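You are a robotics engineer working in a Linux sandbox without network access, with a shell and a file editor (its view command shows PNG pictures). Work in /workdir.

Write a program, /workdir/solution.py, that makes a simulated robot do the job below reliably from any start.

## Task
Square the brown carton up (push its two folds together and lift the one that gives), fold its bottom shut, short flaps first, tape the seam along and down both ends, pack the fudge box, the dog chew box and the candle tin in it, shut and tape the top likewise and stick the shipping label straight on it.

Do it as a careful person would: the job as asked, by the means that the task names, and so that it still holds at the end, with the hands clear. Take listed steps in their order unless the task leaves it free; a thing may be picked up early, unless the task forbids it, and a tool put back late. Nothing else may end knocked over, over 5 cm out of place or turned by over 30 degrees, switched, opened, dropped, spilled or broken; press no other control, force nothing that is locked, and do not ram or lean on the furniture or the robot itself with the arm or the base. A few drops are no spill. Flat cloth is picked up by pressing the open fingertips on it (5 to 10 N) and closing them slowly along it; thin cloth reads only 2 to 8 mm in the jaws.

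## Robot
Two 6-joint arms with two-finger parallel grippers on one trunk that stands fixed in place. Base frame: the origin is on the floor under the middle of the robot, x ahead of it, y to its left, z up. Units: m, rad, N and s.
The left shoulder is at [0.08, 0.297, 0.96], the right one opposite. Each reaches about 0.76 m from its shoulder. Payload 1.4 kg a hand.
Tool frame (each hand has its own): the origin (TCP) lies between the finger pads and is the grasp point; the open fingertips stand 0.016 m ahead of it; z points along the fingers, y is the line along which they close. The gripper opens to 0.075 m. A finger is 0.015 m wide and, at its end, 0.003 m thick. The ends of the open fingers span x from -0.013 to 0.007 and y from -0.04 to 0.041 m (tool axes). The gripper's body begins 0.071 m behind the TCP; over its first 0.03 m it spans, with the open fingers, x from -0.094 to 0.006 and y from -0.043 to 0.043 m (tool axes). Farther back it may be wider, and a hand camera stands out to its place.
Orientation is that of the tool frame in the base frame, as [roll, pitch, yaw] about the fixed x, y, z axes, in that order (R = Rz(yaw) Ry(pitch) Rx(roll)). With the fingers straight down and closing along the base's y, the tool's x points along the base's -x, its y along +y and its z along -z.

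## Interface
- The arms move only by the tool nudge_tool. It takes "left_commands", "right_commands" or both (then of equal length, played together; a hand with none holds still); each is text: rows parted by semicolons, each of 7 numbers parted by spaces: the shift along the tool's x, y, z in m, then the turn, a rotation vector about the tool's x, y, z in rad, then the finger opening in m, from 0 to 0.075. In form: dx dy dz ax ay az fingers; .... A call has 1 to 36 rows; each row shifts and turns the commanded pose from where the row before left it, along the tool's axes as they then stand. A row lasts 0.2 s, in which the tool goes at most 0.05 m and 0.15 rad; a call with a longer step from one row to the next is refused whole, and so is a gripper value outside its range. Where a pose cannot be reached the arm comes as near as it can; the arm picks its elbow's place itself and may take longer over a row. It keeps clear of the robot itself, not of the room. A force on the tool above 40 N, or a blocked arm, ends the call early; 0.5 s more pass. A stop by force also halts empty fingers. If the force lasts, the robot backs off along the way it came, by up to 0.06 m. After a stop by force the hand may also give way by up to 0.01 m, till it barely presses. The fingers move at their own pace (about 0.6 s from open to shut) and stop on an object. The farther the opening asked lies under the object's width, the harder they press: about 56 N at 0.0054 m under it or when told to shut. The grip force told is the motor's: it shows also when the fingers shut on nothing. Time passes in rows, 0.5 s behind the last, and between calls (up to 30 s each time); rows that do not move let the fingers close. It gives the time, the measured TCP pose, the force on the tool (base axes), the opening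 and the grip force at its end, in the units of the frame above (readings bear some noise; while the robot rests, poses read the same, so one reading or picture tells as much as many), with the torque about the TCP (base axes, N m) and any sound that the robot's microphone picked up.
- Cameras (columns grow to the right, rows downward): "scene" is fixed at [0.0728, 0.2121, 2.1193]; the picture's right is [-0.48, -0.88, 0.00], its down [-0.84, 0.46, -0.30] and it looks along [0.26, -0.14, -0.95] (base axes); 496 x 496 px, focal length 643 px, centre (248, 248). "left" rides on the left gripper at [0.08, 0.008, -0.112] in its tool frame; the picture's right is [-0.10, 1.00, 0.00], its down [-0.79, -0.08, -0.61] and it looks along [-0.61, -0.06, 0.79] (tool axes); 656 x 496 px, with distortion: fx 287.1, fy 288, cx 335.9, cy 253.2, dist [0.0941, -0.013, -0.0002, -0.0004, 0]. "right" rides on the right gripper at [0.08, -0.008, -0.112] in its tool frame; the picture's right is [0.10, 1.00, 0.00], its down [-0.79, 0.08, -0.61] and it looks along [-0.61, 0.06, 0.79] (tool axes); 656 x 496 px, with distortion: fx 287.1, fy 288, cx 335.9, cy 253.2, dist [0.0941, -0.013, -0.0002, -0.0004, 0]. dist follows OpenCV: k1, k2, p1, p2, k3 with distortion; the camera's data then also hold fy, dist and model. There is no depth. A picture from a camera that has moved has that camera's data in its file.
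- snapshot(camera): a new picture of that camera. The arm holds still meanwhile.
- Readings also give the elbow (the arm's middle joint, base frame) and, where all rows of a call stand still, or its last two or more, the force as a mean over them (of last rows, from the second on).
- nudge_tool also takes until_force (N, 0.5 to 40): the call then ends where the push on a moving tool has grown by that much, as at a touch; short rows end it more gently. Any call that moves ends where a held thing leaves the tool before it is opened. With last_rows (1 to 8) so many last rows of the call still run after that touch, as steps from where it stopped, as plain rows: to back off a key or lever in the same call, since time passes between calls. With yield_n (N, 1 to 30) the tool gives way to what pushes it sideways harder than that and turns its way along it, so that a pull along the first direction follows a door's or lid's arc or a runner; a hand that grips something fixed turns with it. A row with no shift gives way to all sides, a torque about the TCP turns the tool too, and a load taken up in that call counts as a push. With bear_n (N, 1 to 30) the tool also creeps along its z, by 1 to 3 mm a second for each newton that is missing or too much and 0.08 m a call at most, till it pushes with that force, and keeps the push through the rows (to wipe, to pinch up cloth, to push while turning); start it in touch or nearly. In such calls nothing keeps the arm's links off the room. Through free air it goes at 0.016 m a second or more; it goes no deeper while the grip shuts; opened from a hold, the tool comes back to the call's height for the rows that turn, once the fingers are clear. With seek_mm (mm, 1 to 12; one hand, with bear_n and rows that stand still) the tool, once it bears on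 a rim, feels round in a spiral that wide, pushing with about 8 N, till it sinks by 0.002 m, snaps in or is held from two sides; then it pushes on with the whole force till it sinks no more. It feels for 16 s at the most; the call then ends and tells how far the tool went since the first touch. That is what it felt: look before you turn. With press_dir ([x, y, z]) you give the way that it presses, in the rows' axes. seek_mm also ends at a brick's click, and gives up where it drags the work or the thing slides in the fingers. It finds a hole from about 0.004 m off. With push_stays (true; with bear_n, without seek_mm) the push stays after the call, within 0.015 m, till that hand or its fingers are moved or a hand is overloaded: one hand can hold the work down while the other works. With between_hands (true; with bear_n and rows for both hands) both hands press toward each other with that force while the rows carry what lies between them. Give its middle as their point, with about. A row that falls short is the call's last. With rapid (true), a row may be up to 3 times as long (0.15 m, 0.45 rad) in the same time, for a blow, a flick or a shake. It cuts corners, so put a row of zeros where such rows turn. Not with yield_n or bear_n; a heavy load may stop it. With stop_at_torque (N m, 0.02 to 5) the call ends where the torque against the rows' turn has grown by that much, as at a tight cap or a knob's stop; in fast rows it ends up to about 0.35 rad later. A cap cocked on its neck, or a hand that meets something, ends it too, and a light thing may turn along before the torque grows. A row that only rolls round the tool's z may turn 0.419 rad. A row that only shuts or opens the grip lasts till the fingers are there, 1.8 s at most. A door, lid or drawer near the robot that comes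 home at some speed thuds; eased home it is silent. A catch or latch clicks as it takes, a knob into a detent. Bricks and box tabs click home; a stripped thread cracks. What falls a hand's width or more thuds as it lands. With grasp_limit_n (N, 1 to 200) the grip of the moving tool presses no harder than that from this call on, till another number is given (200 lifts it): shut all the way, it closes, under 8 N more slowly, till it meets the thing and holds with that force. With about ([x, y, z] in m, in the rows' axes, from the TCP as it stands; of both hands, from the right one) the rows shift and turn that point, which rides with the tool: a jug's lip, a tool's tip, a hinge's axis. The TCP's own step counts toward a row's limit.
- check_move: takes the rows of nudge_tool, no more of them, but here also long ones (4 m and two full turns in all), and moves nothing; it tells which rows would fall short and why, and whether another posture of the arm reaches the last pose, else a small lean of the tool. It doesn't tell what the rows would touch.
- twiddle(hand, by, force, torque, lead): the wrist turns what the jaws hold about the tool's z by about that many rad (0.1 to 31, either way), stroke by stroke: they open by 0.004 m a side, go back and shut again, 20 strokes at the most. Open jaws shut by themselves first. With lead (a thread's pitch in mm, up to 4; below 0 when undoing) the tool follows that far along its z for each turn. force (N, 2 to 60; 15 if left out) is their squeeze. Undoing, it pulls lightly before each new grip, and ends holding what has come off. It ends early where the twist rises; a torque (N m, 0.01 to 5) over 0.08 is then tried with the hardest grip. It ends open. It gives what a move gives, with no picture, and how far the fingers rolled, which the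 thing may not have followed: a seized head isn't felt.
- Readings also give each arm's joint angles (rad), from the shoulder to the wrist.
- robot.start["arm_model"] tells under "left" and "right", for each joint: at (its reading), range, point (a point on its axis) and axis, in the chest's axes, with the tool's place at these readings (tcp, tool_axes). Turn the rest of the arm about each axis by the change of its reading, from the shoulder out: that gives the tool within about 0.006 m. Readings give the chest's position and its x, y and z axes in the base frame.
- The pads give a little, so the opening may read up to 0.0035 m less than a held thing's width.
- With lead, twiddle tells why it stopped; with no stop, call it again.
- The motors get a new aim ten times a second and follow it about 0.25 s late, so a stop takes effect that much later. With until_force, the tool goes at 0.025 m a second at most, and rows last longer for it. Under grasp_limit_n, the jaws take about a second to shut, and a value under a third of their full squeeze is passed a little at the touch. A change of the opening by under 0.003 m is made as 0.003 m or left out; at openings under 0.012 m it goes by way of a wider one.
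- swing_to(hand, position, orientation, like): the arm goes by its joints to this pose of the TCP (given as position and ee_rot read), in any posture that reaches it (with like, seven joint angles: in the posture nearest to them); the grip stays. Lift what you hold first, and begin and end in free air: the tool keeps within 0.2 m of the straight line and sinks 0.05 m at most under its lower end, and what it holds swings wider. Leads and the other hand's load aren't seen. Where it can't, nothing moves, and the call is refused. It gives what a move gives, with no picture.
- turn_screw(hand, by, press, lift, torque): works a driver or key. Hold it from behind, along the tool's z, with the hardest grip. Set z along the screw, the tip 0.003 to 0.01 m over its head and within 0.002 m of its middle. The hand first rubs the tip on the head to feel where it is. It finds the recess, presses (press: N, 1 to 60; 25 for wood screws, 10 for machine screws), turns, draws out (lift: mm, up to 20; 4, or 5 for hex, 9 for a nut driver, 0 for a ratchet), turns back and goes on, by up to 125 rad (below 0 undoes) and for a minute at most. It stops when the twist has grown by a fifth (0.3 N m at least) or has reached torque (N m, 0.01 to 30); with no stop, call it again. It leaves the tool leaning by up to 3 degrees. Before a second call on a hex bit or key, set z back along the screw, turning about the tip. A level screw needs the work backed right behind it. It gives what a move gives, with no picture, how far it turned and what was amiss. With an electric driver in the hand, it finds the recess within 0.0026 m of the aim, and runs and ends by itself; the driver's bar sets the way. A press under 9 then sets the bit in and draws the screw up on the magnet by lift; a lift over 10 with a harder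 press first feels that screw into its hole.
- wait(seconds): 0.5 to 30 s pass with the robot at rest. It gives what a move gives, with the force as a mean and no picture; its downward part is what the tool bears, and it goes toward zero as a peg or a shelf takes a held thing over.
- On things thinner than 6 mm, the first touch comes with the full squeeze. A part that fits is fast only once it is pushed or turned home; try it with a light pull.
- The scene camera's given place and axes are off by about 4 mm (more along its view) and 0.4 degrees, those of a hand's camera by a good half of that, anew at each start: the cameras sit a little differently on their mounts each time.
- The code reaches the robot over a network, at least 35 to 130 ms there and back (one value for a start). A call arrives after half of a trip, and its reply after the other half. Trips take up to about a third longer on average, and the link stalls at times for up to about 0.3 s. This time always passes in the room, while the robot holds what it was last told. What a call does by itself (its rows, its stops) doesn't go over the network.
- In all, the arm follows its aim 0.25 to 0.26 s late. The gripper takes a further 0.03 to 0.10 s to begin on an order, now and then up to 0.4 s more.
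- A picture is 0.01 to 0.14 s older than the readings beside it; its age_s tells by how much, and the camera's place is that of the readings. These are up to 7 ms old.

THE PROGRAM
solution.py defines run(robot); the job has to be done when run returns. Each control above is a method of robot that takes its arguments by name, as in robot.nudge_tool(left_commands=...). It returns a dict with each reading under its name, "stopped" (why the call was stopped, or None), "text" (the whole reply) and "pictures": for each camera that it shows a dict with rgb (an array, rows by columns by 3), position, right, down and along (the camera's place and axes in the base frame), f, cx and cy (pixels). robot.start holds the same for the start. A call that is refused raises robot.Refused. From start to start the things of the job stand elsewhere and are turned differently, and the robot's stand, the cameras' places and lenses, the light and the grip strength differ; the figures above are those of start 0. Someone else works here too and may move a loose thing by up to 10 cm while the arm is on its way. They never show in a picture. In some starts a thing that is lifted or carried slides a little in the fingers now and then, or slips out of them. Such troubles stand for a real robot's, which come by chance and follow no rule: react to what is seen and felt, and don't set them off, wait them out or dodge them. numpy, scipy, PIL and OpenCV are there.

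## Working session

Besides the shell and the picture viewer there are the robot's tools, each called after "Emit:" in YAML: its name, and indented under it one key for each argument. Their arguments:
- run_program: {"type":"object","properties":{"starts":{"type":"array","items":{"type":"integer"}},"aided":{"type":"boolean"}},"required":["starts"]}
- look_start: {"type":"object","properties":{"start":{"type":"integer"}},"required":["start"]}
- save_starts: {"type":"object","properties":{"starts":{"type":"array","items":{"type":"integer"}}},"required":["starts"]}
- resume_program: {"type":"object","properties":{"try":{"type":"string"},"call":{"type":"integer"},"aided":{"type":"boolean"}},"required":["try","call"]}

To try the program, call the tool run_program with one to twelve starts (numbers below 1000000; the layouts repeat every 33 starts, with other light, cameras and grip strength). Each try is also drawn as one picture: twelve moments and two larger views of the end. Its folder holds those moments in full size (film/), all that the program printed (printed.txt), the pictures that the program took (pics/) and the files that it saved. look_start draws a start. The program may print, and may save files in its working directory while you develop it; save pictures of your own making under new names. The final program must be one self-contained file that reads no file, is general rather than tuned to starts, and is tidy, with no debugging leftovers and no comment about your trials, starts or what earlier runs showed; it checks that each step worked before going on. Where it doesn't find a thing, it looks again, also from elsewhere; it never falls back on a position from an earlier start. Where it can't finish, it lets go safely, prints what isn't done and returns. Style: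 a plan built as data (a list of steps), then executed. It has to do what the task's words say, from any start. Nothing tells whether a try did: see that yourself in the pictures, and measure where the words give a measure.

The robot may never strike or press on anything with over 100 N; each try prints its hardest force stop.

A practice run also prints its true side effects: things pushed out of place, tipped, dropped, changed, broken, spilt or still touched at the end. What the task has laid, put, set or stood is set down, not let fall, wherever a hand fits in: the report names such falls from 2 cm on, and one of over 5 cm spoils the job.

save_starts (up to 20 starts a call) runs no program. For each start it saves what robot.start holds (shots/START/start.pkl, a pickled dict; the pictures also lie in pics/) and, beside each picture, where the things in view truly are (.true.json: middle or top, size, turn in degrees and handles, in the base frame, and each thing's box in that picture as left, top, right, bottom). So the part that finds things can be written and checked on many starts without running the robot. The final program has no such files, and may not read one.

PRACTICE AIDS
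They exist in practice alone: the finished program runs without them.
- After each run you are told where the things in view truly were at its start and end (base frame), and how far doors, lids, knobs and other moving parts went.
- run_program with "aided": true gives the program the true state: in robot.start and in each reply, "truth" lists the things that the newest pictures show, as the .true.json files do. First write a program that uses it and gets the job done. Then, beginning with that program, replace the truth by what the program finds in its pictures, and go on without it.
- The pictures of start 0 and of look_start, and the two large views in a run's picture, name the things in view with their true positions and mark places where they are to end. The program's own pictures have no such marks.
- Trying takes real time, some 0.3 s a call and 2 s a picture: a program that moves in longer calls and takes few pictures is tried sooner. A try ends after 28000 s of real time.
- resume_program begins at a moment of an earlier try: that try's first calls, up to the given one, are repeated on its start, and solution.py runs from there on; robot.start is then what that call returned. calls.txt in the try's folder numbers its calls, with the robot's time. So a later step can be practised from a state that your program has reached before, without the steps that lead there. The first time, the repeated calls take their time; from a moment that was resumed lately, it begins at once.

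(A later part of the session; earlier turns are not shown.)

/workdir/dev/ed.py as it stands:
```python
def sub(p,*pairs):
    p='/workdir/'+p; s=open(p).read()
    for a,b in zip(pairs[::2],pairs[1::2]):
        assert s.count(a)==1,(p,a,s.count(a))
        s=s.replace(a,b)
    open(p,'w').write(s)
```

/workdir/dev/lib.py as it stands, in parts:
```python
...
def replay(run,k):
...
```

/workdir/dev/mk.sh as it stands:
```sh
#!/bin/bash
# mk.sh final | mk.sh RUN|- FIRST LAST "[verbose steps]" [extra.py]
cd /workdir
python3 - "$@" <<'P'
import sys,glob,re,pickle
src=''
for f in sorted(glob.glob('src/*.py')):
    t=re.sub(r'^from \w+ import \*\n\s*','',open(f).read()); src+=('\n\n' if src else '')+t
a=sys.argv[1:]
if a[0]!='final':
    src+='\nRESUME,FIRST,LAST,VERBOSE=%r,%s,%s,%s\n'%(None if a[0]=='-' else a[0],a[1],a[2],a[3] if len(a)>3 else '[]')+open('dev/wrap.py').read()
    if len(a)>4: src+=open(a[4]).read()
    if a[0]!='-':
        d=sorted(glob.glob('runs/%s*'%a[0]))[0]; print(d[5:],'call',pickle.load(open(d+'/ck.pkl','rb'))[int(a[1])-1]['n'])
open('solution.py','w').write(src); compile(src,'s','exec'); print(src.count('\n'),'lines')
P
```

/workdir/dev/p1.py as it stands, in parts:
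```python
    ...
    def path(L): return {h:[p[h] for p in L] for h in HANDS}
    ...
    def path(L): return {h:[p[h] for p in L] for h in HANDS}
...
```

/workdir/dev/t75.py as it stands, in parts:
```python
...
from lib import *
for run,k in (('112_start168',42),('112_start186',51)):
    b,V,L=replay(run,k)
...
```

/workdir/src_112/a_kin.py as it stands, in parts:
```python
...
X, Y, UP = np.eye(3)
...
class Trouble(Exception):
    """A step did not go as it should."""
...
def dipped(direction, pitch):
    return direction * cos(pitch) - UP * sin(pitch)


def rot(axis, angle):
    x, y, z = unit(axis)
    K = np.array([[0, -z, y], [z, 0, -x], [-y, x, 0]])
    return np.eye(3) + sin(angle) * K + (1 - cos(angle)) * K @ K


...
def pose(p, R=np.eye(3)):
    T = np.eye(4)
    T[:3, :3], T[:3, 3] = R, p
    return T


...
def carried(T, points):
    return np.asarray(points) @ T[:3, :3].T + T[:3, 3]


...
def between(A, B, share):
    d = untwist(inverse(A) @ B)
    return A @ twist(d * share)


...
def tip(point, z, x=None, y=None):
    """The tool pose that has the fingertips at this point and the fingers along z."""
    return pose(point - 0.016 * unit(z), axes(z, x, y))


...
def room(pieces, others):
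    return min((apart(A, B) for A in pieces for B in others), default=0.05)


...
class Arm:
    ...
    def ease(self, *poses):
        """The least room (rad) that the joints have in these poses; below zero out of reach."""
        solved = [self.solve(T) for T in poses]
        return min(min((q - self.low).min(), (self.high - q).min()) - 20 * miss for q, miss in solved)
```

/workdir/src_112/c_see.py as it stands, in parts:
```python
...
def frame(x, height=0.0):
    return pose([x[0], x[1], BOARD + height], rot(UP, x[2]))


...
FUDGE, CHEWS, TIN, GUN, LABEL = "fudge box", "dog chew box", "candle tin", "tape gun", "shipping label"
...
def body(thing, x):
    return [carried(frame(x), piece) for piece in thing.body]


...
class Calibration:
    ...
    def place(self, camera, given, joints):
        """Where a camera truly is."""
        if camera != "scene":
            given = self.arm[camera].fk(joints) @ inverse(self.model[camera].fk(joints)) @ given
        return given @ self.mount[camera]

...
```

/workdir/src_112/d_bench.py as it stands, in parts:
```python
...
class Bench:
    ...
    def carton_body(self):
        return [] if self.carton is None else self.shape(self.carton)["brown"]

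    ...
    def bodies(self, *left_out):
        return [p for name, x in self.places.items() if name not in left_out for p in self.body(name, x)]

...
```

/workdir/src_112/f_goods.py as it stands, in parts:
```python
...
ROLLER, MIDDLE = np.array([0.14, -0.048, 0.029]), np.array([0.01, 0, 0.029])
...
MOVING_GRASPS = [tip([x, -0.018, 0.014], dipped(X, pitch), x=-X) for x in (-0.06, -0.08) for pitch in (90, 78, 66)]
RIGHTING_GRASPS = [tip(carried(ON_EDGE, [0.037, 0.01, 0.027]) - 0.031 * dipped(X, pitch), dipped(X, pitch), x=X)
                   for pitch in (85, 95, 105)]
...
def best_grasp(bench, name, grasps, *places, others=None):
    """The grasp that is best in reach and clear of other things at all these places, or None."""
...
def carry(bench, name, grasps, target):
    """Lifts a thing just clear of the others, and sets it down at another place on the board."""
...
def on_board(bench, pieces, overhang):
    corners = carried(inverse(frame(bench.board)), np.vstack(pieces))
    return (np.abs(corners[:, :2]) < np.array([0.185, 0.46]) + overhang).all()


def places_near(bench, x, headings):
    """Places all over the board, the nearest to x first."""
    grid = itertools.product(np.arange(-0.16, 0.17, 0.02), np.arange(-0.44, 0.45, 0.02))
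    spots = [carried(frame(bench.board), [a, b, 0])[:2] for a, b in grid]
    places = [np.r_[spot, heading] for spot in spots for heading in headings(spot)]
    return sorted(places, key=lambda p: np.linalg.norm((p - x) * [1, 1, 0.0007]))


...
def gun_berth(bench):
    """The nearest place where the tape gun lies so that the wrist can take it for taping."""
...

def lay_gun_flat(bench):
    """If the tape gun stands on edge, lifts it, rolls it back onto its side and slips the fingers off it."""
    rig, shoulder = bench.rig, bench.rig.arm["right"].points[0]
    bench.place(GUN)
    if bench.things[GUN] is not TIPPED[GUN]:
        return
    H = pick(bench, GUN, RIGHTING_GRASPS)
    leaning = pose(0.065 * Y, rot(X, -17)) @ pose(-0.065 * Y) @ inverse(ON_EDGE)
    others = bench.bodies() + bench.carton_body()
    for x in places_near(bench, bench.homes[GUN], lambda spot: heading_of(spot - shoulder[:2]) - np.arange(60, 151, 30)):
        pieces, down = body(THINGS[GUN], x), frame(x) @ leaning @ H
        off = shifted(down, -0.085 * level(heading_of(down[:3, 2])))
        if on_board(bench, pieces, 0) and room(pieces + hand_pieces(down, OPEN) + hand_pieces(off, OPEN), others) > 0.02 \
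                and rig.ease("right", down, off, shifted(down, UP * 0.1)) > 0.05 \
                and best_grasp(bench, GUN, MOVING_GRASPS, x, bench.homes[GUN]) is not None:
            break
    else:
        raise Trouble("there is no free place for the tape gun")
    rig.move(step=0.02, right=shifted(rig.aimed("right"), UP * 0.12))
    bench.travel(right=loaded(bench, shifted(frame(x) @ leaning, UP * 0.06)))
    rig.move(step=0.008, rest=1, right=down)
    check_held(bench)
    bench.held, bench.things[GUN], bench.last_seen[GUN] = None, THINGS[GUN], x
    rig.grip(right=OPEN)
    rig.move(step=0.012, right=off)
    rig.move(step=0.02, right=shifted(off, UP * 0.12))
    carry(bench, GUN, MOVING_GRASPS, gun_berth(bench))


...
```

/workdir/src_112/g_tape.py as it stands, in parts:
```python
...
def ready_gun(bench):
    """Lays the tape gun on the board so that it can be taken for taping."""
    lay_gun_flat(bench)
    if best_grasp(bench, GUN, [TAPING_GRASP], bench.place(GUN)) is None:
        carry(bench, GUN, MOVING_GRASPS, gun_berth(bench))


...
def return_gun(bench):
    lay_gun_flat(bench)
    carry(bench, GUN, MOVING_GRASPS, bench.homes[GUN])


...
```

```bash
cd /workdir; python3 - <<'E'
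import sys; sys.path.insert(0,'dev')
from ed import sub
sub('src/f_goods.py','''RIGHTING_GRASPS = [''','''REACHING_GRASPS = [pose([x, -0.017, 0.029], rot(X, roll)) @ tip(-depth * UP, dipped(X, pitch), x=side * X)
                   for roll, depth in ((0, 0.015), (-13, 0.012), (13, 0.012), (-26, 0.008), (26, 0.008))
                   for x in (-0.06, -0.1) for side, pitch in ((-1, 90), (1, 90), (1, 106), (-1, 72), (1, 72), (1, 54))]
RIGHTING_GRASPS = [''','''def lay_gun_flat(bench):''','''def move_gun(bench, target):
    """Carries the tape gun to the target; if no grasp serves at both ends, by way of a place in between."""
    here, others = bench.place(GUN), bench.bodies(GUN) + bench.carton_body()
    if best_grasp(bench, GUN, MOVING_GRASPS, here, target) is None:
        grasps = [H for H in REACHING_GRASPS if best_grasp(bench, GUN, [H], here) is not None
                  and bench.rig.ease("right", frame(here) @ H) > 0.05][:3]
        for x in places_near(bench, (here + target) / 2, lambda _: here[2] + np.arange(-120, 121, 30)):
            pieces = bench.body(GUN, x)
            if grasps and on_board(bench, pieces[1:], 0) and room(pieces, others) > 0.02 \\
                    and all(best_grasp(bench, GUN, MOVING_GRASPS, x + leeway, target) is not None
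                            for leeway in ([0.012, -0.012, 5], [-0.012, 0.012, -5])) \\
                    and best_grasp(bench, GUN, grasps, x) is not None:
                break
        else:
            raise Trouble("the tape gun is out of reach")
        carry(bench, GUN, grasps, x)
    carry(bench, GUN, MOVING_GRASPS, target)


def lay_gun_flat(bench):''','''    carry(bench, GUN, MOVING_GRASPS, gun_berth(bench))''','''    move_gun(bench, gun_berth(bench))''')
sub('src/g_tape.py','carry(bench, GUN, MOVING_GRASPS, gun_berth(bench))','move_gun(bench, gun_berth(bench))','carry(bench, GUN, MOVING_GRASPS, bench.homes[GUN])','move_gun(bench, bench.homes[GUN])')
E
cat > dev/t76.py <<'E'
from lib import *
import f_goods
LOG=[]
def fake(b,n,g,t):
    H=best_grasp(b,n,g,b.places[n],t)
    if H is None: raise Trouble('no grasp')
    LOG.append((np.round(t*[1000,1000,1]).astype(int).tolist(),int(np.degrees(np.arcsin(H[2,1]))))); b.places[n]=t
f_goods.carry=fake
rng=np.random.default_rng(int(sys.argv[1]))
for run,k,x0 in [(('112_start168',42,[.423,-.575,90]),('112_start186',51,[.473,-.622,53]))[int(sys.argv[1])]]:
    b,V,L=replay(run,k); berth=gun_berth(b)
    for i in range(14):
        x=np.array(x0) if i==0 else berth+rng.uniform(-1,1,3)*[.09,.09,70]
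        if not on_board(b,[carried(frame(x),MIDDLE[None])],-.005) or room(b.body(GUN,x),b.carton_body())<0: continue
        b.places[GUN]=x; LOG.clear(); t=time.time()
        try: move_gun(b,berth); r='ok'
        except Trouble as e: r=str(e)
        print(run[-3:],np.round(x*[1000,1000,1]),r,LOG[:-1],'%.1fs'%(time.time()-t),flush=True)
E
cd dev; (timeout 80 python3 t76.py 0 > /tmp/a0 2>&1 & timeout 80 python3 t76.py 1 >/tmp/a1 2>&1; wait); cat /tmp/a0 /tmp/a1
```

```text
Traceback (most recent call last):
  File "/workdir/dev/t76.py", line 11, in <module>
    b,V,L=replay(run,k); berth=gun_berth(b)
                               ~~~~~~~~~^^^
  File "/workdir/src/f_goods.py", line 200, in gun_berth
    shoulder, home = bench.rig.arm["right"].points[0], bench.homes.get(GUN, bench.place(GUN))
                                                                            ~~~~~~~~~~~^^^^^
  File "/workdir/src/d_bench.py", line 175, in place
    self.find(name)
    ~~~~~~~~~^^^^^^
  File "/workdir/src/d_bench.py", line 164, in find
    self.park(*[h for h in HANDS if h != looking and self.rig.opening[h] == OPEN])
    ~~~~~~~~~^^^^^^^^^^^^^^^^^^^^^^^^^^^^^^^^^^^^^^^^^^^^^^^^^^^^^^^^^^^^^^^^^^^^^
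  File "/workdir/src/d_bench.py", line 54, in park
    self.travel({h: OPEN for h in hands}, **{h: PARKED[h] for h in hands})
    ~~~~~~~~~~~^^^^^^^^^^^^^^^^^^^^^^^^^^^^^^^^^^^^^^^^^^^^^^^^^^^^^^^^^^^
  File "/workdir/src/d_bench.py", line 50, in travel
    self.rig.move(jaws=jaws, rest=1, **paths)
    ~~~~~~~~~~~~~^^^^^^^^^^^^^^^^^^^^^^^^^^^^
  File "/workdir/src/b_rig.py", line 117, in move
    self.reply = self.robot.nudge_tool(**call)
                 ^^^^^^^^^^^^^^^^^^^^^
AttributeError: 'NoRobot' object has no attribute 'nudge_tool'
Traceback (most recent call last):
  File "/workdir/dev/t76.py", line 11, in <module>
    b,V,L=replay(run,k); berth=gun_berth(b)
                               ~~~~~~~~~^^^
  File "/workdir/src/f_goods.py", line 200, in gun_berth
    shoulder, home = bench.rig.arm["right"].points[0], bench.homes.get(GUN, bench.place(GUN))
                                                                            ~~~~~~~~~~~^^^^^
  File "/workdir/src/d_bench.py", line 175, in place
    self.find(name)
    ~~~~~~~~~^^^^^^
  File "/workdir/src/d_bench.py", line 164, in find
    self.park(*[h for h in HANDS if h != looking and self.rig.opening[h] == OPEN])
    ~~~~~~~~~^^^^^^^^^^^^^^^^^^^^^^^^^^^^^^^^^^^^^^^^^^^^^^^^^^^^^^^^^^^^^^^^^^^^^
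  File "/workdir/src/d_bench.py", line 54, in park
    self.travel({h: OPEN for h in hands}, **{h: PARKED[h] for h in hands})
    ~~~~~~~~~~~^^^^^^^^^^^^^^^^^^^^^^^^^^^^^^^^^^^^^^^^^^^^^^^^^^^^^^^^^^^
  File "/workdir/src/d_bench.py", line 50, in travel
    self.rig.move(jaws=jaws, rest=1, **paths)
    ~~~~~~~~~~~~~^^^^^^^^^^^^^^^^^^^^^^^^^^^^
  File "/workdir/src/b_rig.py", line 117, in move
    self.reply = self.robot.nudge_tool(**call)
                 ^^^^^^^^^^^^^^^^^^^^^
AttributeError: 'NoRobot' object has no attribute 'nudge_tool'
```

```bash
cd /workdir/dev; sed -i 's/b,V,L=replay(run,k); berth=gun_berth(b)/b,V,L=replay(run,k); b.places[GUN]=np.array(x0); berth=gun_berth(b)/' t76.py; (timeout 80 python3 t76.py 0 > /tmp/a0 2>&1 & timeout 80 python3 t76.py 1 >/tmp/a1 2>&1; wait); cat /tmp/a0 /tmp/a1
```

```text
168 [ 421. -500.  -22.] ok [] 0.0s
168 [ 309. -403.  100.] ok [([356, -440, 70], 0)] 1.0s
168 [ 415. -418.   49.] ok [] 0.0s
168 [ 474. -402.  -27.] ok [] 0.0s
168 [ 338. -394.   48.] ok [] 0.0s
168 [ 360. -473.  -24.] ok [] 0.0s
168 [ 329. -428.   63.] ok [] 0.0s
168 [ 417. -480.  112.] ok [([417, -479, 82], 0)] 1.7s
168 [ 483. -426.   64.] ok [] 0.0s
168 [ 430. -479.   -9.] ok [] 0.0s
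168 [ 436. -454.   16.] ok [] 0.0s
168 [ 394. -389.  103.] ok [([395, -419, 73], 0)] 1.1s
186 [ 473. -622.   53.] ok [([482, -589, 23], -13)] 2.2s
186 [ 504. -487.  -13.] ok [] 0.1s
186 [ 583. -602.   27.] ok [([522, -568, -3], -13)] 2.9s
186 [ 561. -585.   44.] ok [([522, -568, 14], -13)] 2.1s
186 [ 417. -523.   43.] ok [] 0.1s
186 [ 471. -516.   10.] ok [] 0.0s
186 [ 493. -634.   24.] ok [] 0.1s
186 [ 448. -611.   72.] ok [([462, -569, 42], 13)] 3.5s
186 [ 462. -571.  105.] ok [([462, -569, 45], 13)] 3.7s
186 [ 585. -528.   43.] ok [([522, -548, 13], -13)] 2.0s
186 [ 462. -629.  103.] ok [([462, -569, 43], 26)] 6.9s
186 [ 505. -638.   55.] ok [([502, -588, 25], -26)] 2.6s
186 [ 552. -548.   96.] ok [([502, -548, 36], 26)] 5.1s
186 [ 419. -563.   32.] ok [] 0.1s
```

```bash
cd /workdir/dev; sed -e 's/range(14)/range(1)/' -e 's/        if not on_board.*continue//' t76.py > /tmp/t77.py; cp /tmp/t77.py t77.py; python3 t77.py 0; timeout 100 python3 mock.py "[0,21]" 99 False; cd ..; cp -r src src_113; dev/mk.sh final; python3 -m pyflakes solution.py 2>/dev/null | head; grep -n "print(\|open(\|pickle\|truth" solution.py; sed -n 1,25p solution.py
```

```text
168 [ 423. -575.   90.] ok [([417, -519, 60], 0)] 1.5s
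  TROUBLE press it on the label does not lie straight on the carton
0 b [500 -64] calls 303 rows 2776 pics 95 t7 ['dog 93', 'tap 9', 'tap 9'] fold_short_flaps: r lean 8 | fold_long_flaps: r lean 7 | press_long_flaps: r lean 7 | slide: l lean 10, r lean 11 | slide.watch: r lean 25 | tape_seam.watch: r lean 24 | pack.watch: l lean 22 | press_label.watch: r lean 21
  TROUBLE press it on the label does not lie straight on the carton
21 b [ 500 -190] calls 308 rows 2844 pics 98 t8 ['fud 113', 'dog 11', 'tap 9', 'tap 9'] square_up.watch: r lean 15 | fold_short_flaps: r lean 8 | fold_long_flaps: r lean 7 | press_long_flaps: r lean 7 | slide: l lean 10, r lean 11 | slide.watch: r lean 25 | tape_seam.watch: r lean 24 | pack.watch: l lean 22 | press_label.watch: r lean 21
1858 lines
1856:            print("Stopped, since %s. Not done: %s." % (problem, "; ".join(s.words for s in PLAN[index:])))
1858:    print("The carton is packed, taped and labelled.")
"""Sets up a flat carton, packs three goods in it, tapes it shut and labels it.

The cameras and arms are first calibrated on the flat carton. After that every step looks at
its work, does it and checks the result. Lengths are in metres, angles in degrees (joints: rad).
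"""
import copy
import itertools
from collections import namedtuple

import cv2
import numpy as np
from scipy.optimize import least_squares, nnls
from scipy.spatial.transform import Rotation

HANDS = ("left", "right")
SIDE = {"left": 1, "right": -1}
X, Y, UP = np.eye(3)
BOARD = 0.748


class Trouble(Exception):
    """A step did not go as it should."""


# ---------------------------------------------------------------- geometry
```

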